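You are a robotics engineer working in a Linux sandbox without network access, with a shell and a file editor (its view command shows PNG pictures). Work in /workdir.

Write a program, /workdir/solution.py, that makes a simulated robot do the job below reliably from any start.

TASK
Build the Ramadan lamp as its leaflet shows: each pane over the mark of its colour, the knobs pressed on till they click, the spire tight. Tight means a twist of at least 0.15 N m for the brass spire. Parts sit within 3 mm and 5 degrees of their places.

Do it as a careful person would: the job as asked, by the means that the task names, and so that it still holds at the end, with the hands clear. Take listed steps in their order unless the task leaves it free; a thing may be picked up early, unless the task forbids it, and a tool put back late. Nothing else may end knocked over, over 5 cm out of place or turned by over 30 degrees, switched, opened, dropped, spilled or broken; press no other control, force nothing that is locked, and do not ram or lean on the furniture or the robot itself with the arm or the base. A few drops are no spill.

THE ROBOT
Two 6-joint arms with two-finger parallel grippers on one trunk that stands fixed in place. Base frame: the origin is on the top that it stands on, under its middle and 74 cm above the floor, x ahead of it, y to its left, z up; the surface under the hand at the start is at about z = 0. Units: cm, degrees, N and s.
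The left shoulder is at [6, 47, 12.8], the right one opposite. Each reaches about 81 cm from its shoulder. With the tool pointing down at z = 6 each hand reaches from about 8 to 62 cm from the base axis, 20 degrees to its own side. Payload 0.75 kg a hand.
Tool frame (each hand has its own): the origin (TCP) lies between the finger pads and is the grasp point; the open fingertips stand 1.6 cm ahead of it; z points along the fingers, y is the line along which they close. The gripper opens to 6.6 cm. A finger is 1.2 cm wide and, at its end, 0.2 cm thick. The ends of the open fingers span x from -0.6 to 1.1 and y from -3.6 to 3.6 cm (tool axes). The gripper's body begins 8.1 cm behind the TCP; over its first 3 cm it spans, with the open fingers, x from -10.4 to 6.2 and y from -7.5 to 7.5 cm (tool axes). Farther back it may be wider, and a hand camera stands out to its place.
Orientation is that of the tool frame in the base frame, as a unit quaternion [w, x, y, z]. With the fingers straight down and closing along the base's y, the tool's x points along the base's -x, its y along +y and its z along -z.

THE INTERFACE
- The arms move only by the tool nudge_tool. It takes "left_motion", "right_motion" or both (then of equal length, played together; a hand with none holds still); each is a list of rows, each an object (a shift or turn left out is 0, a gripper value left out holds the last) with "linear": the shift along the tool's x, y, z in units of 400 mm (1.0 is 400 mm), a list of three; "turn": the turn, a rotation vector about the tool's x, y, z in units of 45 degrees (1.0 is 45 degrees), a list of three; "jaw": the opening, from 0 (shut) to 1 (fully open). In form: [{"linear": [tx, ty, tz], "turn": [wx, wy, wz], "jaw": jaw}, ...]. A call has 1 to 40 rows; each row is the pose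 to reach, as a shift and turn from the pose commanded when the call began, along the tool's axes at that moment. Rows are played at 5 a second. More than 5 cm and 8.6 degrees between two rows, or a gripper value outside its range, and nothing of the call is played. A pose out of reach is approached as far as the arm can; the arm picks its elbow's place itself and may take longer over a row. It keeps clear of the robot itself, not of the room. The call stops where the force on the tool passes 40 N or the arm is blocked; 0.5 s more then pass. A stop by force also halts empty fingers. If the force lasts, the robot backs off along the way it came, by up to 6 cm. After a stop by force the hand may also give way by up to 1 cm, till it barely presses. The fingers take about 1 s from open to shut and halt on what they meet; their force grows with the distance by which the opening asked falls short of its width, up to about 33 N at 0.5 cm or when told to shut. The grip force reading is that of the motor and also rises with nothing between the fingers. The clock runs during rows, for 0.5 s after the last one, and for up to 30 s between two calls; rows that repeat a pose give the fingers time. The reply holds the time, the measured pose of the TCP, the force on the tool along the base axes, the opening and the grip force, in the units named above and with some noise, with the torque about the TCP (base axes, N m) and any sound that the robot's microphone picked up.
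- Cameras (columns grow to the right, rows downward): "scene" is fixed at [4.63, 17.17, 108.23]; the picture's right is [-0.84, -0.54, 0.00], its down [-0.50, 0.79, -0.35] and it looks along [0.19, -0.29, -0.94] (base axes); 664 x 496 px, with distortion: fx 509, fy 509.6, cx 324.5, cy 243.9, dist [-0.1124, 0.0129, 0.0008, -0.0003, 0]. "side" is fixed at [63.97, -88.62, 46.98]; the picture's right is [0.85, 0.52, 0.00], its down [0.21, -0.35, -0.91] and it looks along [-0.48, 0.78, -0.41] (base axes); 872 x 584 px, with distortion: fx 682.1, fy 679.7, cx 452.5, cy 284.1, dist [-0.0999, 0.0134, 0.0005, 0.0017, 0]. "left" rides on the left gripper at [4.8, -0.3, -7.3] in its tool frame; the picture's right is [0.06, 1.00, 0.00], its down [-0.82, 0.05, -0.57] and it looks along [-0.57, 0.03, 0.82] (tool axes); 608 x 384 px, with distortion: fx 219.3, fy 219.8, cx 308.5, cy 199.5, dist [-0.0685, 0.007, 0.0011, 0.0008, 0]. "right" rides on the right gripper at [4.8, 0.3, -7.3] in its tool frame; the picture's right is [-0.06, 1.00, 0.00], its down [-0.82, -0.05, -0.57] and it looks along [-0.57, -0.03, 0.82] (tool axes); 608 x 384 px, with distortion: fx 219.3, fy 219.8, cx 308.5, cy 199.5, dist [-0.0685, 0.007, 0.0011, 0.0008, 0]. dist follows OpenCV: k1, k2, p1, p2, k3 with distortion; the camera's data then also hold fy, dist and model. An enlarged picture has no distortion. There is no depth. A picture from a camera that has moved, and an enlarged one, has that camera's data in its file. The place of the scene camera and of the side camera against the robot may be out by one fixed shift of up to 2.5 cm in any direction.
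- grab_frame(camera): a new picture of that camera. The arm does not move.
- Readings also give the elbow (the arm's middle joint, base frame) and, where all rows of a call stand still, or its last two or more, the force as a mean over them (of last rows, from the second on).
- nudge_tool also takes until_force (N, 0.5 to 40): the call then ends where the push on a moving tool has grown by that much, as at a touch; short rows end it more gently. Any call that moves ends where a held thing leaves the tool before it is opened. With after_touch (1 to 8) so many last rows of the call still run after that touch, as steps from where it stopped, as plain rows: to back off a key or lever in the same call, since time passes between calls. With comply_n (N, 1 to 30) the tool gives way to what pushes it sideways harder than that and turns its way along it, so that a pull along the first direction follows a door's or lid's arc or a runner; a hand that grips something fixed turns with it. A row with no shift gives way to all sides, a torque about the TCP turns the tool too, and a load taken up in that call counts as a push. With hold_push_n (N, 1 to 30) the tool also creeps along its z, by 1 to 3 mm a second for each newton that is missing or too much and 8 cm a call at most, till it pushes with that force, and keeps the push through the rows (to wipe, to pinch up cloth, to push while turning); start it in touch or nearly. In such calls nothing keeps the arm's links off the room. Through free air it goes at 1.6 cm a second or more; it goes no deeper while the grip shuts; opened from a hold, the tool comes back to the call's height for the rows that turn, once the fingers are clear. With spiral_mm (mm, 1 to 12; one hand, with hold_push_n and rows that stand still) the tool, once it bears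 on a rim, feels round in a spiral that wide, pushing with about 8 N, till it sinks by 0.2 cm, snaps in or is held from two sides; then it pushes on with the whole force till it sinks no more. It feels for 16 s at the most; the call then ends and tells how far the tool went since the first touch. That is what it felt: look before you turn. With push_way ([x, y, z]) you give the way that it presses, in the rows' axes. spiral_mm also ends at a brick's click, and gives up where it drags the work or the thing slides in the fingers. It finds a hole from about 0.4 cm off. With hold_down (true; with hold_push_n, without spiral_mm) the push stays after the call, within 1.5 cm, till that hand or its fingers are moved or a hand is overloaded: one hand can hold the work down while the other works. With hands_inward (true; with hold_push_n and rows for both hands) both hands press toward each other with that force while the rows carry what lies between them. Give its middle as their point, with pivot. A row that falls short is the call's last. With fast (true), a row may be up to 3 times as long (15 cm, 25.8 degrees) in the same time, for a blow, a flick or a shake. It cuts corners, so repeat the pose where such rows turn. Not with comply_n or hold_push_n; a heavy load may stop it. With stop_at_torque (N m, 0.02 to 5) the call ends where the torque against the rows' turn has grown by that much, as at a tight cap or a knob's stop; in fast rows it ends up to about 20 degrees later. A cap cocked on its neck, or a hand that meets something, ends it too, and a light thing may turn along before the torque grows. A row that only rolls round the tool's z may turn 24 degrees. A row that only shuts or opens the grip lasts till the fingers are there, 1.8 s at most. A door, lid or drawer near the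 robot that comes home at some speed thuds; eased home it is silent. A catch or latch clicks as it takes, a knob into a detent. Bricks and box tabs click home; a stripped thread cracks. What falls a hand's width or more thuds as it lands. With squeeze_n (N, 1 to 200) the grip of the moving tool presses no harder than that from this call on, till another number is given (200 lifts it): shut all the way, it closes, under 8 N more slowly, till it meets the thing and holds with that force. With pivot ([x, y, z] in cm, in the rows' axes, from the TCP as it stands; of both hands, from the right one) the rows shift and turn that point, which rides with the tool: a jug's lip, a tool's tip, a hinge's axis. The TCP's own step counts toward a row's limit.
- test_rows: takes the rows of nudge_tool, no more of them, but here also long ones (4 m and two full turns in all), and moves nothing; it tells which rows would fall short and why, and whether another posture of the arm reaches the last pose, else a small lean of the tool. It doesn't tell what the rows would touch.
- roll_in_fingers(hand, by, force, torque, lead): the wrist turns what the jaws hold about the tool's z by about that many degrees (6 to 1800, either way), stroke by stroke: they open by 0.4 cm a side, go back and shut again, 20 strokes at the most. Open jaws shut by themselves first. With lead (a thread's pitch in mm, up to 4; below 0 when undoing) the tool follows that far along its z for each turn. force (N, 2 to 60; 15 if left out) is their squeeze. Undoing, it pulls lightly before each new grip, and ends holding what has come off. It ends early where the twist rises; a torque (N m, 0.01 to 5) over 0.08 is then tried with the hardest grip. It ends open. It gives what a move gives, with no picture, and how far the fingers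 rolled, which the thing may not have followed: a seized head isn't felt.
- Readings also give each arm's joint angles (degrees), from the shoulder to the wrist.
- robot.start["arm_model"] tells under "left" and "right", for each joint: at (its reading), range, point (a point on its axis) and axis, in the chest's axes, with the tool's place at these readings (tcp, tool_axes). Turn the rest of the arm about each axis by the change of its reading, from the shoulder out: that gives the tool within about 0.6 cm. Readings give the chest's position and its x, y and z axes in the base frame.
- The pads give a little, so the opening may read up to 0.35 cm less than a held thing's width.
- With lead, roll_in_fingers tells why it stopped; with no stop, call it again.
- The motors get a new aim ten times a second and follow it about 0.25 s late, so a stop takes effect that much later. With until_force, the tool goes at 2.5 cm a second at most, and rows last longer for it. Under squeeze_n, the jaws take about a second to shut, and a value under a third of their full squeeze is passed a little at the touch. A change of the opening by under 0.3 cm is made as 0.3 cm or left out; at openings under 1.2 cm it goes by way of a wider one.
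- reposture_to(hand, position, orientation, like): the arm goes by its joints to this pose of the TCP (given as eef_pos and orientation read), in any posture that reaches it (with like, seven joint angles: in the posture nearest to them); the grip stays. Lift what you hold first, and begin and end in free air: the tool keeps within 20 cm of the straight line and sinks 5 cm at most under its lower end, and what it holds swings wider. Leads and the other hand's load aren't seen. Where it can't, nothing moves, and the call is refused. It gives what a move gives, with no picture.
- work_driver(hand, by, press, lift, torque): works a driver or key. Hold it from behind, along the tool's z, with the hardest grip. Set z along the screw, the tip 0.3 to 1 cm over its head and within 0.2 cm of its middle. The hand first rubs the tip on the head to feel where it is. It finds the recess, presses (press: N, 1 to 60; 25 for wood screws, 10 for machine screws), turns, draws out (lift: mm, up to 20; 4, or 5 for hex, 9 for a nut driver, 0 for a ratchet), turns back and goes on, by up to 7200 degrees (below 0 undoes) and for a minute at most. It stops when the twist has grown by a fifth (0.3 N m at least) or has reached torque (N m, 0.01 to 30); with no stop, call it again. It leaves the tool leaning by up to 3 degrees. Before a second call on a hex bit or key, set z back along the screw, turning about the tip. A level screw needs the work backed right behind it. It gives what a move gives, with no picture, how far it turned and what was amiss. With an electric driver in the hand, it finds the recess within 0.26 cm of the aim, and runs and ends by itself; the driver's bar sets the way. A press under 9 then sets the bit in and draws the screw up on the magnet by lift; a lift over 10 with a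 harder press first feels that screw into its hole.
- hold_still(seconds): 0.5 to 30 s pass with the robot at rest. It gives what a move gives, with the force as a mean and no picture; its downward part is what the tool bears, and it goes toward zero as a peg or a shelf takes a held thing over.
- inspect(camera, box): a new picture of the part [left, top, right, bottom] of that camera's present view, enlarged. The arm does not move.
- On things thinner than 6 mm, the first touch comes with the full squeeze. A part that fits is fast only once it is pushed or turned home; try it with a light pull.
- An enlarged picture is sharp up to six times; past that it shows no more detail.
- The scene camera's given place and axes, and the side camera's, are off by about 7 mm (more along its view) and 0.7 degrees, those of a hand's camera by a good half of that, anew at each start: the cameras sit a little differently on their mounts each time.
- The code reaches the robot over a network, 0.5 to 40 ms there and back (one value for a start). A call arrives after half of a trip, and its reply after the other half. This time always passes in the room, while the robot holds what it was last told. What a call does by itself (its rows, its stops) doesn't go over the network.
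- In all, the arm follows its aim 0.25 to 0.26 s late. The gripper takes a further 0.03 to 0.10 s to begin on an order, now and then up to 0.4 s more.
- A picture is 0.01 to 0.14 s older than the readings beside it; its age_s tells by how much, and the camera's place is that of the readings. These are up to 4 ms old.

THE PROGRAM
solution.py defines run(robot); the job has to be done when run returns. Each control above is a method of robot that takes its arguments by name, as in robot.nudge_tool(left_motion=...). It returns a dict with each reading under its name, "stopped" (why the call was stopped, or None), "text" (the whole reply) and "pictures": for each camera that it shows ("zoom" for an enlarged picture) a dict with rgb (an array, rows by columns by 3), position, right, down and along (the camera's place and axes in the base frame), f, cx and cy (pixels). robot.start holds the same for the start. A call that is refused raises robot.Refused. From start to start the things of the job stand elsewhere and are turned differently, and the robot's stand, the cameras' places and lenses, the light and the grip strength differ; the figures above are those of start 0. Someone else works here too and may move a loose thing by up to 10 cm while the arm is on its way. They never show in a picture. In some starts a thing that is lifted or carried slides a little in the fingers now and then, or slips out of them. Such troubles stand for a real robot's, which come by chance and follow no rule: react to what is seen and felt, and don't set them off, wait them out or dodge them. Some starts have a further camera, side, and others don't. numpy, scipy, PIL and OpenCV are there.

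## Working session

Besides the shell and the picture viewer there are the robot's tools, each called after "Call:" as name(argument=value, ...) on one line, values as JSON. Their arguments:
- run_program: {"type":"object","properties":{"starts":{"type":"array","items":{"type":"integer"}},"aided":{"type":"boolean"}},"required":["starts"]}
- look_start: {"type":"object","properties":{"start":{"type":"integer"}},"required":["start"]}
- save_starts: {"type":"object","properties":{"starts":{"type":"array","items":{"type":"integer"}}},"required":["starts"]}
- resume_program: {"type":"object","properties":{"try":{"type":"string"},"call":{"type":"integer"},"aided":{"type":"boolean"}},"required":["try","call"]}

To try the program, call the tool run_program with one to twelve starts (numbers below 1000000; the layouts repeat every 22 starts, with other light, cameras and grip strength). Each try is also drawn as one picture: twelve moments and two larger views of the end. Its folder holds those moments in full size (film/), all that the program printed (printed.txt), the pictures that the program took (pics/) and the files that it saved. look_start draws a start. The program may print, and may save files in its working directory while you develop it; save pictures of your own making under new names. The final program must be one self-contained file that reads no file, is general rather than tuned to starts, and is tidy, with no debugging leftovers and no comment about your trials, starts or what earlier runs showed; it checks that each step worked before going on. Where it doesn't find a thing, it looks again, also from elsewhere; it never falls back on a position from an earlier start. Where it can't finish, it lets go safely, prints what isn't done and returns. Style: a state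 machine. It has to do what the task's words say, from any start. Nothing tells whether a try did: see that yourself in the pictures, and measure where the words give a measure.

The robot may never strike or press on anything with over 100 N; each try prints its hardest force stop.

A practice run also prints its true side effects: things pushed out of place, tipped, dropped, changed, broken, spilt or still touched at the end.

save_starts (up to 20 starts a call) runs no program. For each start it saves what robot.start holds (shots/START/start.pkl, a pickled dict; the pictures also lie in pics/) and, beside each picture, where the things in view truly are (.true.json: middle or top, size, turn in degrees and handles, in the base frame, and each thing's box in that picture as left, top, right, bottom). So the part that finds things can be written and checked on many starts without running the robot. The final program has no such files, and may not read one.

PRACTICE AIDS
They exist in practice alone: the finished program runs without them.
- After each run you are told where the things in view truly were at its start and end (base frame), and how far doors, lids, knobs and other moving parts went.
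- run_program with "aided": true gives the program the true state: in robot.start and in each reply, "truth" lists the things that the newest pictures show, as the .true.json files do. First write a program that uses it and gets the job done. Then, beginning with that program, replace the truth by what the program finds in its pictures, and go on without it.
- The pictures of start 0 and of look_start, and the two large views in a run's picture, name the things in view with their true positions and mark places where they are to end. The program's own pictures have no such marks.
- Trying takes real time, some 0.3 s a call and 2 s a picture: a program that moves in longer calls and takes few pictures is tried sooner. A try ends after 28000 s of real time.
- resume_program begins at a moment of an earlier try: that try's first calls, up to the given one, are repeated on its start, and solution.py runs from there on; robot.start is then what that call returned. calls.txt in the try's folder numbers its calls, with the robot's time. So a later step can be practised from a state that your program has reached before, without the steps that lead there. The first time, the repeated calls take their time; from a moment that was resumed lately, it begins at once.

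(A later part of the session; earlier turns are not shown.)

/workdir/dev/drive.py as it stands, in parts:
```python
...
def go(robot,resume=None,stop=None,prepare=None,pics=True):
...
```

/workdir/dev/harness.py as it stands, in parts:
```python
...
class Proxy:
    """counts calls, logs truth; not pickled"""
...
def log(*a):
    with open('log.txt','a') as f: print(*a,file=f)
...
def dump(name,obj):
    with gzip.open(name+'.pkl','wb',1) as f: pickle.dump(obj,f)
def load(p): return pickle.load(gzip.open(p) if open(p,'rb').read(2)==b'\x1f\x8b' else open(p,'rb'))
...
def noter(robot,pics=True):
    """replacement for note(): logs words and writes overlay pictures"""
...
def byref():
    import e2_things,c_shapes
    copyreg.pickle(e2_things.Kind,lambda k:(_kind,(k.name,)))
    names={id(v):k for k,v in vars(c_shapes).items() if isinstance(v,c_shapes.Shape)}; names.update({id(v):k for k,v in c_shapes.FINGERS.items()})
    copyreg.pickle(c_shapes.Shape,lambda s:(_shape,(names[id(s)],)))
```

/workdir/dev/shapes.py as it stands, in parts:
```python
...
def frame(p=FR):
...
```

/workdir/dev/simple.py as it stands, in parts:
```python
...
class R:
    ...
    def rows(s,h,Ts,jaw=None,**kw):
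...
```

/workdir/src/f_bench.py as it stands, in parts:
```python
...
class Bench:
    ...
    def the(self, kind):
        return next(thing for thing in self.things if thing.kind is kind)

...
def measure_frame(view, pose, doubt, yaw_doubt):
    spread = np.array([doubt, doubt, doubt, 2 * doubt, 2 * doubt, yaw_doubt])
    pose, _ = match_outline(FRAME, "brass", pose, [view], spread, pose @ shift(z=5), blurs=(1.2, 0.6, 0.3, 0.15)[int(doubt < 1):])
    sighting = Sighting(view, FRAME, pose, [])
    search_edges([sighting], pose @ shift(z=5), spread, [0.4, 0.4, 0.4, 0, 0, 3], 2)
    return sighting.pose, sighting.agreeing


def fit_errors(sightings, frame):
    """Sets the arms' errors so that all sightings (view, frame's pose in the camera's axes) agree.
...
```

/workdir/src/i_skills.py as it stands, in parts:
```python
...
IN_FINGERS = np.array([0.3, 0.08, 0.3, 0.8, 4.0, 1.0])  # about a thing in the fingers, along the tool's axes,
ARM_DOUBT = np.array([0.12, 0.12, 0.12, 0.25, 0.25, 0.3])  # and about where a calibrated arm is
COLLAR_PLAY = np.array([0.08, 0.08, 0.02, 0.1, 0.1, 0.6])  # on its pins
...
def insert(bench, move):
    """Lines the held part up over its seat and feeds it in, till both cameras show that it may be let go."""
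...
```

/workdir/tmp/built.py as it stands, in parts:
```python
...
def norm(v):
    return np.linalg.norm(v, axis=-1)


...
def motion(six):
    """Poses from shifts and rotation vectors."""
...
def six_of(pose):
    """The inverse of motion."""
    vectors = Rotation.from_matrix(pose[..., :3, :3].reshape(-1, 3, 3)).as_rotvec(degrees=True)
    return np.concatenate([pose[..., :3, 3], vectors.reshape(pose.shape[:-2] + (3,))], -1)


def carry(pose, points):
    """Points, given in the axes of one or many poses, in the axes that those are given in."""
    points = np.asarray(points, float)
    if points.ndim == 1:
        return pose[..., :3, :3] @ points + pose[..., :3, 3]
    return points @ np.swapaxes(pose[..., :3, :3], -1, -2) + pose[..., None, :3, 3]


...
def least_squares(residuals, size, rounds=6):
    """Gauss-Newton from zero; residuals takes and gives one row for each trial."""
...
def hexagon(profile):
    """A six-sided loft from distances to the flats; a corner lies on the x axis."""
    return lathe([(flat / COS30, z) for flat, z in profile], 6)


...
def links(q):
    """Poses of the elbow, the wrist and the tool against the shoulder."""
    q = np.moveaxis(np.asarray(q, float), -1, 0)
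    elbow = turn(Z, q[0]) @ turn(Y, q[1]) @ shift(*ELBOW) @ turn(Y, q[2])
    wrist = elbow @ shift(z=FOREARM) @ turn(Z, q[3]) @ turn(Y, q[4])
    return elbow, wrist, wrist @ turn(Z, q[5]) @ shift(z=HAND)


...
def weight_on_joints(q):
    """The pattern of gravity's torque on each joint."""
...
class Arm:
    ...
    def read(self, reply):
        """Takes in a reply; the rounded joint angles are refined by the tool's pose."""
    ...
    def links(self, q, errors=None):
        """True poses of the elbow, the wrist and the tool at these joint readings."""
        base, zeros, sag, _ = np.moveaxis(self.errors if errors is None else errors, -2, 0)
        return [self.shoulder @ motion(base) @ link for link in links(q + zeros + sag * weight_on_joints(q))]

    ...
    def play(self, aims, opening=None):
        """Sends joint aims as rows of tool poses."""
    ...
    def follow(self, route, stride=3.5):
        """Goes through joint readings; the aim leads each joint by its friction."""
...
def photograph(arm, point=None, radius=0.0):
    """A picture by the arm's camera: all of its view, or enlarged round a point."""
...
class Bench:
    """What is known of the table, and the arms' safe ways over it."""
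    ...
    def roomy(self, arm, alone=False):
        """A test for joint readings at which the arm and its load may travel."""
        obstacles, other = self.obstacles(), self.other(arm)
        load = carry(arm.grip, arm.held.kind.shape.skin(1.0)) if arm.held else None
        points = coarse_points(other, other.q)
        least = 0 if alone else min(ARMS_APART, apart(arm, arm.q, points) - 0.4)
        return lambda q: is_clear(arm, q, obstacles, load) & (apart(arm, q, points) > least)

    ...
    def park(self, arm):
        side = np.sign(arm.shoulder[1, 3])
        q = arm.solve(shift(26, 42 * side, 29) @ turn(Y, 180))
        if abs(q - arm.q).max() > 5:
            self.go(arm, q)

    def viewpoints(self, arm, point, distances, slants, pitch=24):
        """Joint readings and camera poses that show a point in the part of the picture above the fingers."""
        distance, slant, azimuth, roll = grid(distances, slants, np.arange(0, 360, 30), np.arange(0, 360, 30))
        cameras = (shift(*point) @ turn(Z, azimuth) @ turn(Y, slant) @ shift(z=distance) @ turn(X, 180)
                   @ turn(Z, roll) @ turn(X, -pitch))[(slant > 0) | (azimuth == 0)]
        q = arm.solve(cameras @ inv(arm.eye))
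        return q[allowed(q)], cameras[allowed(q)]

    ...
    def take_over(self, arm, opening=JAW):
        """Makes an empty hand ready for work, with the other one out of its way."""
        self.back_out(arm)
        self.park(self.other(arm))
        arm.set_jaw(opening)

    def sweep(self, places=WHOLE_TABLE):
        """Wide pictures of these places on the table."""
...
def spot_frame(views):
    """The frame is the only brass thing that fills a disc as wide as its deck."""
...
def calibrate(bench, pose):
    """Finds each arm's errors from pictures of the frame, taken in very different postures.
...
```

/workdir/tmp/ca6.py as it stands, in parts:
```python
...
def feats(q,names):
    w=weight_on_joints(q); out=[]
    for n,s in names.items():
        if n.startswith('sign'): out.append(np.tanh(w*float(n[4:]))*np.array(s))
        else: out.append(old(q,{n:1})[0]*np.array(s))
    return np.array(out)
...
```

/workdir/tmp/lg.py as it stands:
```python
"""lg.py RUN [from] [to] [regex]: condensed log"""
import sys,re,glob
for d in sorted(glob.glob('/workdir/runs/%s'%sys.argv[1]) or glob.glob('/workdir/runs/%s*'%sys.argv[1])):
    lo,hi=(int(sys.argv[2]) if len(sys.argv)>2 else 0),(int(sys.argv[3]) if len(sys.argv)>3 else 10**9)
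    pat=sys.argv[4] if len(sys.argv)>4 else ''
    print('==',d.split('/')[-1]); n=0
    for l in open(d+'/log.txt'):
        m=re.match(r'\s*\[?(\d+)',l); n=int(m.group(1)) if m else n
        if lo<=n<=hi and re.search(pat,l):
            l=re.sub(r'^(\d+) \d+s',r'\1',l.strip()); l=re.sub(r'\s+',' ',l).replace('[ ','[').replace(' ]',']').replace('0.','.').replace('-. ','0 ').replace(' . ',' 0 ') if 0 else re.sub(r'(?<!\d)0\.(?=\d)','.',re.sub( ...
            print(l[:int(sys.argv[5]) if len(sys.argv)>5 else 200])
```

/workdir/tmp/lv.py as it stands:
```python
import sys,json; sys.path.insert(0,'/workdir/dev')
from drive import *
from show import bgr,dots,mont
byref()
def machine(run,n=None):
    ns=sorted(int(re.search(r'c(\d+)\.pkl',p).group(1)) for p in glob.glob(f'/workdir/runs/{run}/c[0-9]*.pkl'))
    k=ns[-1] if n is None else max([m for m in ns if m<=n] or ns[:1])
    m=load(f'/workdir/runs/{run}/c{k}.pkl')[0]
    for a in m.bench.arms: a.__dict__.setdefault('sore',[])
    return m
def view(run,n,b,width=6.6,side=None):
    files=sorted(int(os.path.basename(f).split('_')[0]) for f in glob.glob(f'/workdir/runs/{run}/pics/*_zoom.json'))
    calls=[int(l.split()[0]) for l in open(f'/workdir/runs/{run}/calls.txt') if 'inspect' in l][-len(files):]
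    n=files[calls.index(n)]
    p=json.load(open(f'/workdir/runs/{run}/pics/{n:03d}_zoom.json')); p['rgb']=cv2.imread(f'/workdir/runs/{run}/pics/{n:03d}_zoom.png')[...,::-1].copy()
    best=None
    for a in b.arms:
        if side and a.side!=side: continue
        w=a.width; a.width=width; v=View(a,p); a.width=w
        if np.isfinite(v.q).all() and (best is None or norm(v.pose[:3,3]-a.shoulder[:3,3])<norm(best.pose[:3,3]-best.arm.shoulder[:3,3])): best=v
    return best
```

```bash
cd /workdir/tmp; for r in 041_start* ; do :; done; python lg.py 04 0 300 'calibrated|do not agree' 260 | grep -A2 -E "041|042" | grep -v '^--' | paste - - | sed 's/== 04//; s/_start/_/; s/calibrated//; s/0\. 0\. 0\. //' | cut -c1-150; cat > zb.py <<'E'
from lv import *
vec=lambda s:np.array([float(v) for v in s.split()])
for d in sorted(glob.glob('/workdir/runs/04[0-9]_*')):
    run=d.split('/')[-1]; A=[];B=[]
    if len(sys.argv)>1 and not any(run.startswith(a) for a in sys.argv[1:]): continue
    for l in open(d+'/log.txt'):
        m=re.match(r'(\d+) \d+s sight \w+ pane \[(.*?)\] base \[(.*?)\] \[(.*?)\]',l)
        if m and len(re.findall(r'\d/\d',l))>=6: A.append(vec(m.group(3))); B.append(vec(m.group(4)))
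    if A:
        m=machine(run,400); print(run,np.median(A,0),np.median(B,0),'R zeros',m.bench.right.errors[1].round(1),'mount',m.bench.right.errors[3][:3])
E
python zb.py
```

```text
1_22	126  [29.83 .17 41.41] [0. .02 .02 .01 .01 .01 .01 .01 .02 .01 .01 .01 .01 .01 .02 .01 .01 0.]
1_23	125  [32.24 -1.22 31.38] [.02 .02 .02 .02 .01 .02 .02 .01 .02 .01 .01 .01 .02 .03 .04 .02 .01 .01]
1_24	125  [38.46 -11.52 .25] [.03 .02 .03 .05 .01 .02 .01 .02 .02 .01 .02 .03 .02 .03 .02 .02 .01 .02]
1_25	126  [19.7 6.8 31.87] [.02 .01 .01 .01 .02 .01 .02 .03 .01 .01 .01 .01 0. 0. .01 .01 .02 .01]
1_26	126  [16.77 -1.22 31.23] [.03 .02 .02 .01 .02 .01 .01 .02 .04 .02 .02 .01 .01 .01 .01 .01 .01 .01]
1_6	127  [30.41 -2.99 52.95] [.02 .01 .01 .01 .01 .01 .02 .01 .02 .01 .05 .03 .02 .01 .03 .02 .02 .03]
1_7	126  [31.11 8.27 29.55] [0. .01 .01 .01 .01 0. .01 0. .01 .02 .04 .02 .01 .03 .02 .01 .01]
1_8	125  [33.66 -1.14 -28.02] [.02 .05 .02 .01 .02 .04 .03 .01 .01 .01 .01 .01 .01 .01 .01 .01 .01]
2_12	128  [29.74 12.41 23.38] [.01 .01 .02 .02 .01 .01 .01 .01 .01 .01 .01 .01 .02 .01 .01 .01 .01 .02]
2_13	126  [33.12 13.12 54.2] [.03 .01 .01 .01 .01 .02 .01 .01 .01 .01 .01 .01 .01 .01 .01 .01 .01 .01]
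2_14	126  [33.98 -10.75 20.46] [.05 .02 .01 .02 .01 .02 .02 .02 .03 .01 .02 .01 .01 .01 .01 .01 .01 .01]
2_15	117 SETBACK the pictures of the frame do not agree
243  [15.26 -1.3 16.78] [.01 .01 .01 .01 .01 .02 .01 .02 .02 .01 .01 .02 .03 .02 .02 .01 .03 .01]	2_16
126  [34.14 5.3 -12.82] [.02 .02 .01 .03 .02 .02 .02 .01 .03 .03 .01 .01 .01 .01 .01]	2_17
125  [31.35 12.06 43.75] [0. .01 .01 .01 .01 .01 .01 .01 .01 .02 .04 .02 .01 .01 .01 .01 .01 .02]	2_18
127  [23.39 9.24 30.05] [.01 0. .01 .01 .02 .01 .01 .01 .01 .01 .05 .01 .01 .02 .02 .02 .02 .02]	2_19
125  [21.41 5.02 28.93] [.02 .03 .03 .05 .03 .04 .04 .02 .04 .01 .01 .05 .02 .02 .03 .02]	
040_start1 [ 0.05  0.   -0.01] [-0.01  0.   -0.01] R zeros [-0.1 -0.3  0.4  0.2  1.   2.1] mount [ 0.3   0.04 -0.31]
040_start10 [-0.03 -0.01 -0.02] [0.01 0.01 0.04] R zeros [ 0.1  0.1 -0.3 -0.9  1.   1.9] mount [-0.25 -0.28 -0.36]
040_start11 [-0.01 -0.01  0.01] [ 0.04 -0.03 -0.05] R zeros [ 0.3  0.   0.   1.2 -2.1  5.6] mount [-0.13 -0.23  0.35]
040_start3 [0.01 0.   0.01] [0.01 0.03 0.01] R zeros [-0.5 -0.3 -0.3  2.2  0.5 -2.9] mount [-0.33  0.37  0.24]
040_start4 [-0.02  0.01  0.01] [ 0.04  0.04 -0.03] R zeros [-0.8 -0.3  0.   3.4 -0.7  0.1] mount [-0.1   0.25 -0.05]
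040_start5 [0.02 0.02 0.  ] [ 0.02  0.01 -0.04] R zeros [ 0.9 -0.7 -0.2 -2.8  1.5 -0. ] mount [-0.15  0.13  0.  ]
040_start7 [ 0.01 -0.03  0.1 ] [ 0.04  0.04 -0.07] R zeros [ 0.1  0.3  0.1  0.7 -0.5  5.1] mount [ 0.19  0.08 -0.72]
040_start9 [-0.01 -0.03  0.01] [-0.02  0.01  0.01] R zeros [-0.6 -0.2 -0.   2.   1.   1.5] mount [ 0.    0.18 -0.49]
041_start22 [-0.03 -0.05 -0.02] [ 0.03 -0.01  0.05] R zeros [ 0.6 -0.2 -0.7 -1.7  0.6 -1.7] mount [-0.18 -0.2   0.71]
041_start23 [-0.02 -0.06 -0.01] [ 0.03  0.01 -0.01] R zeros [-0.1 -0.3  0.5  0.2  1.   2. ] mount [-0.25  0.37  0.22]
041_start24 [-0.01 -0.01  0.01] [-0.02  0.    0.05] R zeros [-1.1  0.6 -0.1  2.3  1.5  1.3] mount [-0.07  0.72  0.6 ]
041_start25 [ 0.   -0.01  0.03] [-0.01 -0.02 -0.05] R zeros [-0.5  0.  -0.   2.2  0.6 -2.7] mount [-0.01 -0.17  1.15]
041_start26 [ 0.   -0.03  0.02] [ 0.04  0.04 -0.06] R zeros [-0.7 -0.   0.3  3.4 -0.7  0.8] mount [-0.07  0.32  0.04]
041_start6 [-0.04  0.02  0.04] [ 0.06  0.01 -0.05] R zeros [-1.4  0.9 -0.4  2.2  1.6  2.1] mount [ 0.31  0.44 -0.72]
041_start7 [-0.01  0.    0.01] [0.05 0.06 0.02] R zeros [ 0.1 -0.1 -0.1  0.7 -0.6  5.3] mount [ 0.22  0.01 -0.69]
041_start8 [-0.01 -0.03  0.  ] [-0.06  0.08  0.04] R zeros [ 1.   0.5  0.1 -1.7 -1.8 -1.8] mount [ 0.41 -0.33  0.71]
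042_start12 [ 0.03  0.04 -0.03] [ 0.02 -0.01 -0.03] R zeros [ 0.7 -0.4 -0.1 -0.7 -1.4  1.2] mount [ 0.41  0.19 -1.02]
042_start13 [ 0.01 -0.03  0.  ] [ 0.    0.01 -0.06] R zeros [ 0.2  0.   0.7 -1.5  0.3 -3.9] mount [0.2  0.07 0.16]
042_start14 [-0.01 -0.02 -0.01] [0.07 0.07 0.  ] R zeros [ 0.1  0.  -0.  -1.8  1.2  2.2] mount [0.1  0.1  0.16]
042_start15 [-0.04 -0.02 -0.02] [0.01 0.04 0.  ] R zeros [-0.3 -0.1 -0.   2.1 -0.8  0.5] mount [ 0.01  0.04 -0.11]
042_start16 [-0.03 -0.02 -0.04] [ 0.24 -0.25  0.22] R zeros [-2.2 -0.3 -1.7  6.1  1.6 -1.5] mount [0.48 0.3  0.6 ]
042_start17 [ 0.03 -0.04  0.01] [ 0.01  0.01 -0.02] R zeros [ 0.6 -0.2 -0.1 -1.3 -0.6 -0.3] mount [ 0.23  0.01 -0.68]
042_start18 [ 0.02  0.01 -0.01] [ 0.02 -0.03 -0.01] R zeros [-0.6  0.2  0.2  0.2  1.  -2.2] mount [-0.04 -0.15  0.38]
042_start19 [ 0.02 -0.01  0.  ] [ 0.13 -0.24 -0.55] R zeros [-0.  -0.2  3.2  1.  -3.5  1.4] mount [-0.21  0.18 -0.21]
```

```bash
cd /workdir/tmp; cat > cr.py <<'E'
"""replays the calibration offline: cr.py run"""
from lv import *
import f_bench
def calviews(run):
    L=open(f'/workdir/runs/{run}/log.txt').read().split('\n'); out=[]
    m=machine(run,0); b=m.bench
    for l in L:
        k=re.match(r'(\d+) \d+s cal (\w+) (\S+)',l)
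        if k: out.append((int(k.group(1)),view(run,int(k.group(1)),b,side=k.group(2)),float(k.group(3))))
        if 'do not agree' in l: out=[]
    return m,out
if __name__=='__main__':
  for run in sys.argv[1:]:
    m,V=calviews(run); b=m.bench; pose=b.the(frame).pose; print(run,six_of(pose))
    S=[]
    for n,v,sh in V:
        found,share=measure_frame(v,pose,1.5,4); f2,s2=measure_frame(v,found,.5,1.5)
        print(n,v.arm.side,sh,'%.2f %.2f'%(share,s2),v.q.round(),six_of(inv(pose)@f2),'w %.2f'%weight_on_joints(v.q)[1])
        S.append((v,inv(v.pose)@f2))
    dump('cal_'+run,(b,S,pose))
    p,mis=fit_errors(S,pose); print(six_of(p),mis); print(b.right.errors)
E
python cr.py 042_start19 042_start16
```

```text
042_start19 [21.41  5.02  0.    0.    0.   28.93]
72 right 0.6 0.77 0.76 [ 86.  32.  42. -18.  98. 107.] [-0.09 -0.03 -0.05 -0.37 -0.01 -0.15] w 1.29
75 right 0.79 0.80 0.80 [100.  -5.  98. -34.  64. 131.] [ 0.02 -0.02  0.   -0.06 -0.23 -0.08] w 0.78
78 right 0.82 0.82 0.81 [ 50. -27. 132.  53.  33. 134.] [-0.01 -0.03 -0.02  0.01 -0.    0.12] w 0.44
81 right 0.8 0.82 0.83 [ 34.  40.  42.  53. 104. 137.] [-0.04 -0.01  0.11  0.17  0.62  0.3 ] w 1.34
84 right 0.75 0.74 0.74 [58. 17. 70. 22. 81. 20.] [ 0.01 -0.01 -0.05 -0.32 -0.08  0.12] w 1.11
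87 right 0.83 0.82 0.82 [  95.  -27.  135.  -60.   35. -109.] [ 0.05  0.06  0.02  0.28 -0.12  0.05] w 0.43
90 right 0.81 0.82 0.83 [  60.  -28.  129.   27.   28. -167.] [ 0.01 -0.04  0.04  0.16 -0.03 -0.04] w 0.45
93 right 0.84 0.84 0.84 [  45.   30.   59.   40.   89. -164.] [-0.   -0.    0.06  0.17  0.44  0.05] w 1.26
96 right 0.81 0.80 0.80 [  86.   24.   59.  -20.   86. -160.] [-0.04  0.   -0.   -0.04 -0.06 -0.09] w 1.21
100 left 0.8 0.80 0.80 [-77. -13.  91.   6.  86. -13.] [-0.    0.04  0.03  0.03 -0.1   0.03] w 0.61
103 left 0.82 0.82 0.83 [-84.  32.  41.  18. 118.  15.] [ 0.03 -0.04 -0.01  0.04  0.02 -0.14] w 1.21
106 left 0.82 0.82 0.81 [-40.  40.  41. -36. 121.  45.] [ 0.02  0.01  0.02 -0.03  0.11  0.02] w 1.29
109 left 0.82 0.82 0.83 [-37. -13. 117. -41.  64. 156.] [-0.01  0.01  0.   -0.07  0.07  0.07] w 0.60
112 left 0.8 0.81 0.80 [-124.  -24.  127.   56.   75.  139.] [-0.02 -0.02 -0.05  0.25  0.23  0.04] w 0.39
116 left 0.81 0.81 0.82 [-12. -30. 134. -60.  76. -50.] [ 0.01 -0.01  0.01  0.08 -0.17  0.08] w 0.27
119 left 0.79 0.79 0.79 [ -56.  -28.  128.  -23.   43. -162.] [ 0.03  0.01  0.02  0.07  0.05 -0.09] w 0.42
122 left 0.77 0.78 0.77 [ -37.    8.   73.  -33.   97. -162.] [0.01 0.04 0.03 0.14 0.16 0.02] w 0.92
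125 left 0.82 0.82 0.82 [-110.  -25.  117.   37.   71. -140.] [-0.01 -0.01 -0.01  0.16  0.08  0.08] w 0.42
[21.42  5.01  0.    0.    0.   29.02] [0.05 0.02 0.05 0.04 0.05 0.06 0.03 0.03 0.04 0.02 0.04 0.01 0.01 0.02 0.02 0.02 0.03 0.01]
[[-0.01 -0.04 -0.64 -0.68  0.1  -0.  ]
 [-0.06 -0.45  3.26  0.99 -3.49  1.23]
 [-0.   -0.46 -3.07 -0.42  0.16  0.26]
 [-0.23  0.14 -0.11 -0.03 -0.38 -0.08]]
042_start16 [ 34.14   5.3    0.     0.     0.   -12.82]
72 right 0.6 0.82 0.82 [64. 21. 59. -1. 83.  1.] [ 0.1   0.01 -0.04 -0.36 -0.08 -0.  ] w 1.18
75 right 0.51 0.85 0.86 [ 40.  44.  31.  36. 103. -47.] [ 0.04 -0.32  0.01 -0.35 -0.27  0.46] w 1.39
78 right 0.85 0.88 0.88 [  34.   13.   75.   37.   77. -149.] [ 0.06 -0.07  0.08 -0.17 -0.26 -0.01] w 1.06
81 right 0.86 0.86 0.87 [  90.    5.   84.  -40.   70. -116.] [ 0.03  0.02 -0.03 -0.04 -0.16 -0.08] w 0.95
84 right 0.88 0.88 0.88 [  71.  -25.  132.  -34.   18. -144.] [ 0.01 -0.02  0.03 -0.   -0.03 -0.02] w 0.49
88 right 0.85 0.85 0.85 [ 35. -13. 121.  62.  44. 118.] [-0.   -0.07  0.05 -0.1   0.15 -0.03] w 0.65
91 right 0.83 0.83 0.83 [ 39.  15.  67.  33.  80. 159.] [ 0.01 -0.03  0.03 -0.01 -0.14  0.05] w 1.09
94 right 0.86 0.86 0.87 [ 87.  22.  54. -29.  88. 167.] [ 0.05  0.04 -0.07  0.02  0.06 -0.01] w 1.18
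97 right 0.84 0.84 0.84 [ 88. -10. 109. -39.  49. 157.] [ 0.01  0.   -0.04 -0.09  0.15  0.01] w 0.72
101 left 0.81 0.82 0.82 [-57.  -6.  84.  -0.  86.   6.] [-0.01 -0.01  0.01 -0.04 -0.01 -0.01] w 0.72
104 left 0.8 0.80 0.79 [-86.  40.  42.  42. 114.  79.] [-0.    0.04 -0.03  0.04 -0.   -0.16] w 1.31
107 left 0.86 0.86 0.86 [-30.  31.  53. -34. 105. 145.] [ 0.   -0.05 -0.02 -0.05  0.    0.12] w 1.23
110 left 0.83 0.83 0.83 [-28. -27. 118. -31.  62. 129.] [ 0.01  0.03  0.02  0.02 -0.03  0.01] w 0.41
113 left 0.81 0.81 0.81 [-105.  -31.  136.   61.   63.  118.] [-0.02 -0.    0.03  0.    0.01 -0.02] w 0.30
117 left 0.82 0.83 0.82 [ -85.  -36.  130.   34.   50. -149.] [-0.01  0.02 -0.    0.01  0.05  0.06] w 0.29
120 left 0.8 0.81 0.81 [ -78.   15.   72.   25.   89. -161.] [ 0.01 -0.    0.01 -0.04 -0.09 -0.01] w 1.05
123 left 0.79 0.79 0.78 [ -24.   35.   35.  -41.  115. -131.] [ 0.15 -0.24  0.08 -0.2   0.03  0.21] w 1.25
126 left 0.83 0.83 0.82 [  -7.  -25.  132.  -61.   68. -104.] [-0.01  0.   -0.02  0.04  0.    0.03] w 0.38
[ 34.14   5.17   0.     0.     0.   -12.82] [0.03 0.05 0.03 0.04 0.03 0.03 0.02 0.06 0.04 0.03 0.07 0.01 0.03 0.04 0.04 0.02 0.08 0.04]
[[ 0.02 -0.38 -0.02  0.35  0.26 -0.05]
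 [-2.26 -0.51 -0.61  6.04  1.03 -1.61]
 [-0.    0.32  0.19 -0.02 -0.18 -0.29]
 [ 0.47  0.03  0.85 -0.13  0.19 -0.16]]
```

```bash
cd /workdir/tmp; cat > cm.py <<'E'
from lv import *
marks=hexagon([(7,0),(5.6,PIN_TOP)]).reshape(-1,3)
doubts=np.array([[0.2]*3+[0.3]*3,[2.0]*6,[0.4]*6,[0.4]*3+[0.6]*3])
def fit(S,frame,extra=None,ne=0,se=1.0):
    arm=S[0][0].arm
    def mis(x):
        pose=frame@motion(np.c_[x[:,:2]*.3,np.zeros((len(x),3)),x[:,2]*.3]); rows=[]
        e=x[:,3:27].reshape(-1,4,6)*doubts
        for v,seen in S:
            q=v.q+(extra(v,x[:,27:]*se) if extra else 0)
            base,zeros,sag=e[:,0],e[:,1],e[:,2]
            cam=arm.shoulder@motion(base)@links(q+zeros+sag*weight_on_joints(v.q))[2]@arm.mount@motion(e[:,3])
            ex,w=carry(inv(cam)@pose,marks),carry(seen,marks)
            rows.append((ex[...,:2]/ex[...,2:]-w[:,:2]/w[:,2:])*w[:,2:])
        return np.stack(rows,1).reshape(len(x),len(S),-1)
    f=lambda x:np.c_[mis(x).reshape(len(x),-1)/.03,x]
    x=least_squares(f,27+ne,4)
    return np.sum(f(x[None])**2),x,np.sqrt(np.mean(mis(x[None])[0]**2,1))
if __name__=='__main__':
  for run,side,T in (('042_start19','right',(20.5,5.2)),('042_start16','right',(33.7,5.0)),('042_start16','left',(33.7,5.0))):
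    b,S,pose=load('cal_'+run+'.pkl'); S=[s for s in S if s[0].arm.side==side]; pose=pose.copy(); pose[:2,3]=T
    c,x,m=fit(S,pose); print(run,side,'%.0f'%c,m)
    print(np.array([weight_on_joints(s[0].q)[1:] for s in S]).T)
    res=[]
    for i in range(len(S)):
        for j in range(6):
            c,x,m=fit(S,pose,lambda v,p:np.eye(6)[j]*p*(v is S[i][0]),1); res.append((round(c),'view',i,'joint',j+1,round(x[27],2)))
    for j in range(1,6):
        c,x,m=fit(S,pose,lambda v,p:np.eye(6)[j]*p*np.tanh(weight_on_joints(v.q)[j]/.1),1); res.append((round(c),'tanh',j+1,round(x[27],2)))
    print(sorted(res,key=lambda r:r[0])[:6])
E
python cm.py
```

```text
042_start19 right 485 [0.05 0.02 0.05 0.04 0.05 0.06 0.03 0.03 0.04]
[[ 1.29  0.78  0.44  1.34  1.11  0.43  0.45  1.26  1.21]
 [ 1.01  1.15  1.26  0.93  1.08  1.23  1.29  1.01  1.07]
 [ 0.3   0.5  -0.42 -0.77 -0.37  0.48 -0.21 -0.64  0.34]
 [ 0.15  0.3   0.34 -0.01  0.2   0.22  0.68  0.03  0.2 ]
 [-0.23 -0.6   0.29  0.59 -0.42 -0.06  0.58  0.63 -0.25]]
[(257, 'tanh', 4, np.float64(-0.33)), (299, 'view', 5, 'joint', 2, np.float64(0.27)), (300, 'view', 5, 'joint', 3, np.float64(0.18)), (365, 'view', 5, 'joint', 4, np.float64(0.34)), (377, 'view', 2, 'joint', 4, np.float64(0.23)), (396, 'view', 2, 'joint', 2, np.float64(-0.17))]
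042_start16 right 411 [0.03 0.05 0.03 0.04 0.03 0.03 0.02 0.06 0.04]
[[ 1.18  1.39  1.06  0.95  0.49  0.65  1.09  1.18  0.72]
 [ 1.1   0.96  1.1   1.14  1.29  1.18  1.11  1.07  1.21]
 [ 0.02 -0.55 -0.59  0.6   0.17 -0.59 -0.54  0.47  0.46]
 [ 0.29  0.07  0.2   0.26  0.66  0.1   0.29  0.28  0.39]
 [ 0.01 -0.33  0.62 -0.04 -0.05  0.31  0.4  -0.52 -0.72]]
[(185, 'view', 1, 'joint', 5, np.float64(-0.32)), (199, 'view', 7, 'joint', 5, np.float64(0.2)), (230, 'view', 1, 'joint', 3, np.float64(-0.31)), (249, 'view', 7, 'joint', 3, np.float64(0.19)), (251, 'tanh', 5, np.float64(0.67)), (317, 'view', 1, 'joint', 2, np.float64(-0.2))]
042_start16 left 540 [0.03 0.07 0.01 0.03 0.04 0.04 0.02 0.08 0.04]
[[ 0.72  1.31  1.23  0.41  0.3   0.29  1.05  1.25  0.38]
 [ 1.09  0.87  0.92  1.19  1.09  1.24  1.02  0.87  1.04]
 [ 0.   -0.61  0.54  0.45 -0.75 -0.43 -0.42  0.56  0.77]
 [ 0.28 -0.18 -0.13  0.4  -0.02  0.48  0.06  0.   -0.1 ]
 [-0.03  0.05 -0.38 -0.63  0.41  0.73  0.42 -0.4  -0.3 ]]
[(227, 'view', 7, 'joint', 3, np.float64(0.45)), (248, 'view', 7, 'joint', 5, np.float64(0.27)), (331, 'view', 8, 'joint', 3, np.float64(-0.3)), (352, 'view', 1, 'joint', 4, np.float64(0.26)), (370, 'view', 1, 'joint', 3, np.float64(-0.32)), (388, 'view', 7, 'joint', 2, np.float64(0.3))]
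```

```bash
cd /workdir; cat > solution.py <<'E'
import sys; sys.path.insert(0,'/workdir/dev')
from drive import *
def run(robot):
    byref(); robot=Proxy(robot); a_geometry.LISTENERS.append(noter(robot,0))
    bench=Bench(robot); views=bench.sweep(WHOLE_TABLE[7:10]+WHOLE_TABLE[18:21])
    pose,_=calibrate(bench,spot_frame(views)); rng=np.random.default_rng(1); out=[]
    for arm in bench.arms:
        bench.take_over(arm)
        q,_=bench.viewpoints(arm,carry(pose,(0,0,6)),[26,31,36],[0,15,30,45,55],22)
        q=q[bench.roomy(arm)(q)]
        chosen=[q[0]]
        while len(chosen)<30: chosen.append(q[(norm((q[:,None]-chosen)*(2,1.5,1.2,1,1,.4)).min(1)).argmax()])
        while chosen:
            t=chosen.pop(norm(np.array(chosen)-arm.q).argmin()); d=rng.choice([-1,1],6)
            try:
                bench.go(arm,t)
                for s in (1,-1):
                    arm.follow([t-s*d*(1.5,1.5,1.5,2.5,2.5,2.5)]); arm.follow([t])
                    v=photograph(arm,carry(pose,(0,0,6)),10)
                    found,share=measure_frame(v,pose,1.0,3); found,share=measure_frame(v,found,.3,1)
                    v.rgb=v.rgb[:2,:2]
                    out.append((v,inv(v.pose)@found,share,s*d,arm.aim-arm.q)); log(robot.n,arm.side,round(share,2),v.q.round(),s*d,six_of(inv(pose)@found))
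            except (Setback,robot.Refused) as e: log('fail',e)
        dump('play',(bench,out,pose))
    for arm in bench.arms: bench.park(arm)
E
```

```text
(no output)
```

Call:
run_program(starts=[19,16,7,24], aided=true)

```text
start 19: the program ran to its end; ended at 697 s after 621 calls; force stops 0; side effects: none; picture: runs/043_start19/film.png
truly, at the start (base frame, cm): six-sided frame middle [20.5, 5.2, 7.3], turned -31.0 degrees; battery candle middle [35.9, 10.9, 4.3], turned -32.0 degrees; red pane middle [23.7, 43.5, 5.7], turned 7.0 degrees; green pane middle [25.2, 31.0, 5.7], turned 7.0 degrees; red pane middle [24.2, 39.4, 5.7], turned 7.0 degrees; green pane middle [25.7, 26.9, 5.7], turned 7.0 degrees; red pane middle [24.7, 35.2, 5.7], turned 7.0 degrees; green pane middle [26.2, 22.7, 5.7], turned 7.0 degrees; six-sided collar middle [31.5, -16.0, 1.7], turned -90.0 degrees; brass dome middle [38.6, -31.0, 5.9], turned 177.0 degrees; large blue bead middle [42.9, 25.2, 1.1], turned 56.0 degrees; small white bead middle [4.4, 19.5, 0.8], turned 76.0 degrees; corner knob middle [21.4, -9.4, 0.6], turned 136.0 degrees; corner knob middle [7.2, -31.4, 0.6], turned -112.0 degrees; corner knob middle [39.0, -1.6, 0.6], turned -65.0 degrees; corner knob middle [8.3, -10.4, 0.6], turned -152.0 degrees
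truly, at the end (base frame, cm): six-sided frame middle [20.5, 5.2, 7.3], turned -31.0 degrees; battery candle middle [35.9, 10.9, 4.3], turned -32.0 degrees; red pane middle [23.7, 43.5, 5.7], turned 7.0 degrees; green pane middle [25.2, 31.0, 5.7], turned 7.0 degrees; red pane middle [24.2, 39.4, 5.7], turned 7.0 degrees; green pane middle [25.7, 26.9, 5.7], turned 7.0 degrees; red pane middle [24.7, 35.2, 5.7], turned 7.0 degrees; green pane middle [26.2, 22.7, 5.7], turned 7.0 degrees; six-sided collar middle [31.5, -16.0, 1.7], turned -90.0 degrees; brass dome middle [38.6, -31.0, 5.9], turned 177.0 degrees; large blue bead middle [42.9, 25.2, 1.1], turned 56.0 degrees; small white bead middle [4.4, 19.5, 0.8], turned 76.0 degrees; corner knob middle [21.4, -9.4, 0.6], turned 136.0 degrees; corner knob middle [7.2, -31.4, 0.6], turned -112.0 degrees; corner knob middle [39.0, -1.6, 0.6], turned -65.0 degrees; corner knob middle [8.3, -10.4, 0.6], turned -152.0 degrees

start 16: the program ran to its end; ended at 680 s after 618 calls; force stops 0; side effects: none; picture: runs/043_start16/film.png
truly, at the start (base frame, cm): six-sided frame middle [33.7, 5.0, 7.3], turned -12.0 degrees; battery candle middle [48.5, 9.0, 4.3], turned -151.0 degrees; red pane middle [44.1, 44.1, 5.7], turned 4.0 degrees; green pane middle [45.0, 31.5, 5.7], turned 4.0 degrees; red pane middle [44.4, 39.9, 5.7], turned 4.0 degrees; green pane middle [45.2, 27.3, 5.7], turned 4.0 degrees; red pane middle [44.7, 35.7, 5.7], turned 4.0 degrees; green pane middle [45.5, 23.1, 5.7], turned 4.0 degrees; six-sided collar middle [40.4, -16.4, 1.7], turned -92.0 degrees; brass dome middle [58.0, -31.4, 5.9], turned 123.0 degrees; large blue bead middle [16.1, 2.9, 1.1], turned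 151.0 degrees; small white bead middle [27.9, 26.1, 0.8], turned -155.0 degrees; corner knob middle [10.2, -8.8, 0.6], turned 116.0 degrees; corner knob middle [29.3, -14.2, 0.6], turned -126.0 degrees; corner knob middle [45.7, -27.6, 0.6], turned 25.0 degrees; corner knob middle [28.8, -10.2, 0.6], turned 29.0 degrees
truly, at the end (base frame, cm): six-sided frame middle [33.7, 5.0, 7.3], turned -12.0 degrees; battery candle middle [48.5, 9.0, 4.3], turned -151.0 degrees; red pane middle [44.1, 44.1, 5.7], turned 4.0 degrees; green pane middle [45.0, 31.5, 5.7], turned 4.0 degrees; red pane middle [44.4, 39.9, 5.7], turned 4.0 degrees; green pane middle [45.2, 27.3, 5.7], turned 4.0 degrees; red pane middle [44.7, 35.7, 5.7], turned 4.0 degrees; green pane middle [45.5, 23.1, 5.7], turned 4.0 degrees; six-sided collar middle [40.4, -16.4, 1.7], turned -92.0 degrees; brass dome middle [58.0, -31.4, 5.9], turned 123.0 degrees; large blue bead middle [16.1, 2.9, 1.1], turned 151.0 degrees; small white bead middle [27.9, 26.1, 0.8], turned -155.0 degrees; corner knob middle [10.2, -8.8, 0.6], turned 116.0 degrees; corner knob middle [29.3, -14.2, 0.6], turned -126.0 degrees; corner knob middle [45.7, -27.6, 0.6], turned 25.0 degrees; corner knob middle [28.8, -10.2, 0.6], turned 29.0 degrees

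start 7: the program ran to its end; ended at 720 s after 622 calls; force stops 0; side effects: none; picture: runs/043_start7/film.png
truly, at the start (base frame, cm): six-sided frame middle [31.4, 8.2, 7.3], turned -91.0 degrees; battery candle middle [13.7, 13.4, 4.3], turned -160.0 degrees; red pane middle [33.1, 44.7, 5.7], turned 12.0 degrees; green pane middle [35.9, 32.3, 5.7], turned 12.0 degrees; red pane middle [34.0, 40.6, 5.7], turned 12.0 degrees; green pane middle [36.8, 28.2, 5.7], turned 12.0 degrees; red pane middle [34.9, 36.4, 5.7], turned 12.0 degrees; green pane middle [37.7, 24.1, 5.7], turned 12.0 degrees; six-sided collar middle [40.1, -10.4, 1.7], turned -91.0 degrees; brass dome middle [42.7, -28.2, 5.9], turned 87.0 degrees; large blue bead middle [46.5, 19.7, 1.1], turned -2.0 degrees; small white bead middle [57.9, 41.9, 0.8], turned -6.0 degrees; corner knob middle [49.1, 4.2, 0.6], turned -89.0 degrees; corner knob middle [15.7, -35.2, 0.6], turned -130.0 degrees; corner knob middle [28.4, -36.8, 0.6], turned -67.0 degrees; corner knob middle [19.0, -13.2, 0.6], turned 72.0 degrees
truly, at the end (base frame, cm): six-sided frame middle [31.4, 8.2, 7.3], turned -91.0 degrees; battery candle middle [13.7, 13.4, 4.3], turned -160.0 degrees; red pane middle [33.1, 44.7, 5.7], turned 12.0 degrees; green pane middle [35.9, 32.3, 5.7], turned 12.0 degrees; red pane middle [34.0, 40.6, 5.7], turned 12.0 degrees; green pane middle [36.8, 28.2, 5.7], turned 12.0 degrees; red pane middle [34.9, 36.4, 5.7], turned 12.0 degrees; green pane middle [37.7, 24.1, 5.7], turned 12.0 degrees; six-sided collar middle [40.1, -10.4, 1.7], turned -91.0 degrees; brass dome middle [42.7, -28.2, 5.9], turned 87.0 degrees; large blue bead middle [46.5, 19.7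, 1.1], turned -2.0 degrees; small white bead middle [57.9, 41.9, 0.8], turned -6.0 degrees; corner knob middle [49.1, 4.2, 0.6], turned -89.0 degrees; corner knob middle [15.7, -35.2, 0.6], turned -130.0 degrees; corner knob middle [28.4, -36.8, 0.6], turned -67.0 degrees; corner knob middle [19.0, -13.2, 0.6], turned 72.0 degrees

start 24: the program ran to its end; ended at 714 s after 626 calls; force stops 0; side effects: none; picture: runs/043_start24/film.png
truly, at the start (base frame, cm): six-sided frame middle [38.5, -11.6, 7.3], turned 1.0 degrees; battery candle middle [30.7, 26.2, 4.3], turned -163.0 degrees; red pane middle [47.5, 26.8, 5.7], turned -20.0 degrees; green pane middle [43.1, 15.0, 5.7], turned -20.0 degrees; red pane middle [46.0, 22.9, 5.7], turned -20.0 degrees; green pane middle [41.6, 11.1, 5.7], turned -20.0 degrees; red pane middle [44.6, 18.9, 5.7], turned -20.0 degrees; green pane middle [40.2, 7.1, 5.7], turned -20.0 degrees; six-sided collar middle [40.4, -32.5, 1.7], turned -98.0 degrees; brass dome middle [41.7, -55.7, 5.9], turned 108.0 degrees; large blue bead middle [32.4, 16.5, 1.1], turned -90.0 degrees; small white bead middle [16.5, 14.5, 0.8], turned -141.0 degrees; corner knob middle [11.7, -22.3, 0.6], turned 73.0 degrees; corner knob middle [22.9, 1.1, 0.6], turned -19.0 degrees; corner knob middle [25.5, -17.1, 0.6], turned 114.0 degrees; corner knob middle [18.7, -11.8, 0.6], turned -11.0 degrees
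truly, at the end (base frame, cm): six-sided frame middle [38.5, -11.6, 7.3], turned 1.0 degrees; battery candle middle [30.7, 26.2, 4.3], turned -163.0 degrees; red pane middle [47.5, 26.8, 5.7], turned -20.0 degrees; green pane middle [43.1, 15.0, 5.7], turned -20.0 degrees; red pane middle [46.0, 22.9, 5.7], turned -20.0 degrees; green pane middle [41.6, 11.1, 5.7], turned -20.0 degrees; red pane middle [44.6, 18.9, 5.7], turned -20.0 degrees; green pane middle [40.2, 7.1, 5.7], turned -20.0 degrees; six-sided collar middle [40.4, -32.5, 1.7], turned -98.0 degrees; brass dome middle [41.7, -55.7, 5.9], turned 108.0 degrees; large blue bead middle [32.4, 16.5, 1.1], turned -90.0 degrees; small white bead middle [16.5, 14.5, 0.8], turned -141.0 degrees; corner knob middle [11.7, -22.3, 0.6], turned 73.0 degrees; corner knob middle [22.9, 1.1, 0.6], turned -19.0 degrees; corner knob middle [25.5, -17.1, 0.6], turned 114.0 degrees; corner knob middle [18.7, -11.8, 0.6], turned -11.0 degrees
```

```bash
cd /workdir/tmp; cat > pl.py <<'E'
from lv import *
marks=hexagon([(7,0),(5.6,PIN_TOP)]).reshape(-1,3)
TRUE={19:(20.5,5.2),16:(33.7,5.0),7:(31.4,8.2),24:(38.5,-11.6)}
def data(n,side):
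    b,out,pose=load(f'/workdir/runs/043_start{n}/play.pkl'); pose=pose.copy(); pose[:2,3]=TRUE[n]
    o=[r for r in out if r[0].arm.side==side and r[2]>.68]
    return o[0][0].arm,np.array([r[0].q for r in o]),np.array([r[1] for r in o]),np.array([r[3] for r in o]),pose,np.array([r[4] for r in o])
def fit(D,feats,prior=1.0,fp=.1,sel=slice(None),fixed=0):
    """feats: (nviews,nf,6)"""
    arm,Q,seen,way,frame=D[:5]; w=carry(seen,marks); nf=feats.shape[1]
    def mis(x):
        pose=frame@motion(np.c_[x[:,:2]*fp,np.zeros((len(x),3)),x[:,2]*.5])
        q=Q+x[:,None,9:15]*2+np.einsum('xf,vfj->xvj',x[:,21:]*prior,feats)+fixed
        cam=(arm.shoulder@motion(x[:,3:9]*([.2]*3+[.3]*3)))[:,None]@links(q)[2]@(arm.mount@motion(x[:,15:21]*([.4]*3+[.6]*3)))[:,None]
        ex=carry(inv(cam)@pose[:,None],marks)
        return ((ex[...,:2]/ex[...,2:]-w[...,:2]/w[...,2:])*w[...,2:]).reshape(len(x),len(Q),-1)
    f=lambda x:np.c_[mis(x)[:,sel].reshape(len(x),-1)/.03,x]
    x=least_squares(f,21+nf,4)
    return np.sum(f(x[None])**2),x,np.sqrt(np.mean(mis(x[None])[0]**2,1))
def F(*cols):
    return np.concatenate([c[:,None,:]*np.eye(6)[js][None] for c,js in cols],1)
if __name__=='__main__':
  for n in TRUE:
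    for side in ('left','right'):
        D=data(n,side); W=weight_on_joints(D[1]); A=list(range(6)); B=A[1:]
        print(n,side,len(W))
        for name,cols in (('lin',[(W,B)]),('lin+way',[(W,B),(D[3]*1.,A)]),('lin+tanh.1',[(W,B),(np.tanh(W/.1),B)]),('lin+tanh.1+way',[(W,B),(np.tanh(W/.1),B),(D[3]*1.,A)]),('tanh.1+way',[(np.tanh(W/.1),B),(D[3]*1.,A)])):
            c,x,m=fit(D,F(*cols)); print('  %-15s %5.0f med %.3f max %.3f'%(name,c,np.median(m),m.max()),str(x[21:]).replace('0.','.').replace('\n',''))
E
python pl.py | tr -s ' '
```

```text
19 left 60
 lin 3103 med 0.034 max 0.154 [ .04 .12 -.01 .02 .02]
 lin+way 3046 med 0.033 max 0.153 [ .05 .12 -.01 .02 .02 -. .01 -. -.01 . .02]
 lin+tanh.1 2961 med 0.035 max 0.155 [ .07 .03 -.11 .07 -.24 -.06 -.07 .05 -.01 .16]
 lin+tanh.1+way 2902 med 0.034 max 0.154 [ .08 .03 -.1 .07 -.24 -.07 -.07 .05 -.01 .16 -. .02 -. -.01 . .02]
 tanh.1+way 3068 med 0.034 max 0.156 [-.06 -.08 .01 .02 .04 -. .01 -. -.01 . .02]
19 right 60
 lin 6755 med 0.036 max 0.213 [ .1 -.14 -. .01 .06]
 lin+way 6740 med 0.035 max 0.210 [ .1 -.14 -. .01 .06 . -. . -. -. .01]
 lin+tanh.1 6460 med 0.034 max 0.209 [ .03 -.01 .04 -.07 -.06 9.51 -.07 -. .03 .06]
 lin+tanh.1+way 6446 med 0.035 max 0.207 [ .03 -.01 .04 -.07 -.06 9.48 -.07 -. .03 .06 . -. . -. -. .01]
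 tanh.1+way 6501 med 0.032 max 0.209 [11.34 -.07 .01 .01 .04 . -. . -. -. .01]
16 left 60
 lin 1766 med 0.025 max 0.100 [ .1 .02 .1 -.02 .01]
 lin+way 1737 med 0.025 max 0.102 [ .1 .02 .1 -.02 .01 . .01 . . -. -. ]
 lin+tanh.1 1650 med 0.024 max 0.101 [ .06 .13 .1 -.06 -.07 1.24 -.16 -.02 -. .04]
 lin+tanh.1+way 1627 med 0.024 max 0.102 [ .07 .13 .11 -.06 -.07 1.21 -.16 -.02 -. .04 . .01 -. . -. -. ]
 tanh.1+way 1705 med 0.024 max 0.098 [ 1.45 -.13 .01 -.02 .01 . .01 -. . -. -. ]
16 right 60
 lin 3767 med 0.035 max 0.116 [ .1 -.46 -.09 .04 .06]
 lin+way 3712 med 0.035 max 0.120 [ .1 -.46 -.09 .03 .06 . .01 -. -. . -.01]
 lin+tanh.1 3741 med 0.034 max 0.115 [ .1 -.44 -.06 .02 .19 .29 -.04 -.02 -. -.07]
 lin+tanh.1+way 3686 med 0.034 max 0.119 [ .11 -.43 -.06 .02 .19 .28 -.04 -.02 -. -.07 . .01 -. -. . -.01]
 tanh.1+way 3990 med 0.037 max 0.128 [ .48 -.15 -.02 -.02 .02 . .01 -. -. . -.01]
7 left 60
 lin 4563 med 0.032 max 0.222 [ .25 -.2 .29 .24 -.07]
 lin+way 4552 med 0.032 max 0.224 [ .25 -.21 .29 .24 -.07 -. -. . -. . . ]
 lin+tanh.1 2918 med 0.023 max 0.144 [ .03 -.11 .22 .1 -.11 .5 .04 -.03 . .01]
 lin+tanh.1+way 2897 med 0.024 max 0.148 [ .02 -.12 .22 .1 -.11 .51 .04 -.03 . .01 -. -.01 -. -. . . ]
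 tanh.1+way 3135 med 0.022 max 0.161 [ .56 .03 -.01 -.02 -.05 -. -.01 -. -. -. . ]
7 right 60
 lin 245 med 0.010 max 0.024 [ .03 -.03 .01 .04 -. ]
 lin+way 229 med 0.010 max 0.022 [ .03 -.03 .01 .04 -. -. -. -. .01 -. . ]
 lin+tanh.1 244 med 0.010 max 0.024 [ .03 -.03 . .05 -.03 . .05 . -. .02]
 lin+tanh.1+way 228 med 0.009 max 0.022 [ .03 -.04 . .05 -.03 . .05 . -. .02 -. -. -. .01 -. . ]
 tanh.1+way 240 med 0.009 max 0.023 [ .02 .03 -. .01 . -. -. -. .01 -. . ]
24 left 60
 lin 839 med 0.018 max 0.051 [-.08 .05 .11 -.03 .02]
 lin+way 825 med 0.018 max 0.050 [-.08 .05 .11 -.03 .02 . -. -. -. -. . ]
 lin+tanh.1 807 med 0.017 max 0.052 [-.08 .14 .2 -.06 -.02 .14 -.15 -.03 .03 .02]
 lin+tanh.1+way 792 med 0.017 max 0.051 [-.08 .14 .2 -.06 -.02 .14 -.15 -.03 .03 .02 . -. -. -. -. . ]
 tanh.1+way 933 med 0.020 max 0.057 [ .07 -.09 .01 -.01 .01 . -. -. -. -. . ]
24 right 60
 lin 961 med 0.019 max 0.069 [ .03 -.2 -.05 -.01 -.01]
 lin+way 959 med 0.018 max 0.069 [ .03 -.2 -.05 -.01 -.01 . . . . . . ]
 lin+tanh.1 914 med 0.017 max 0.068 [ .04 -.26 -.08 .06 -.13 -.07 .05 .01 -.02 .07]
 lin+tanh.1+way 911 med 0.018 max 0.067 [ .04 -.26 -.08 .06 -.13 -.07 .05 .01 -.02 .07 . . . . . . ]
 tanh.1+way 1041 med 0.019 max 0.079 [ .06 . -.01 -.02 .01 . . . . . . ]
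```

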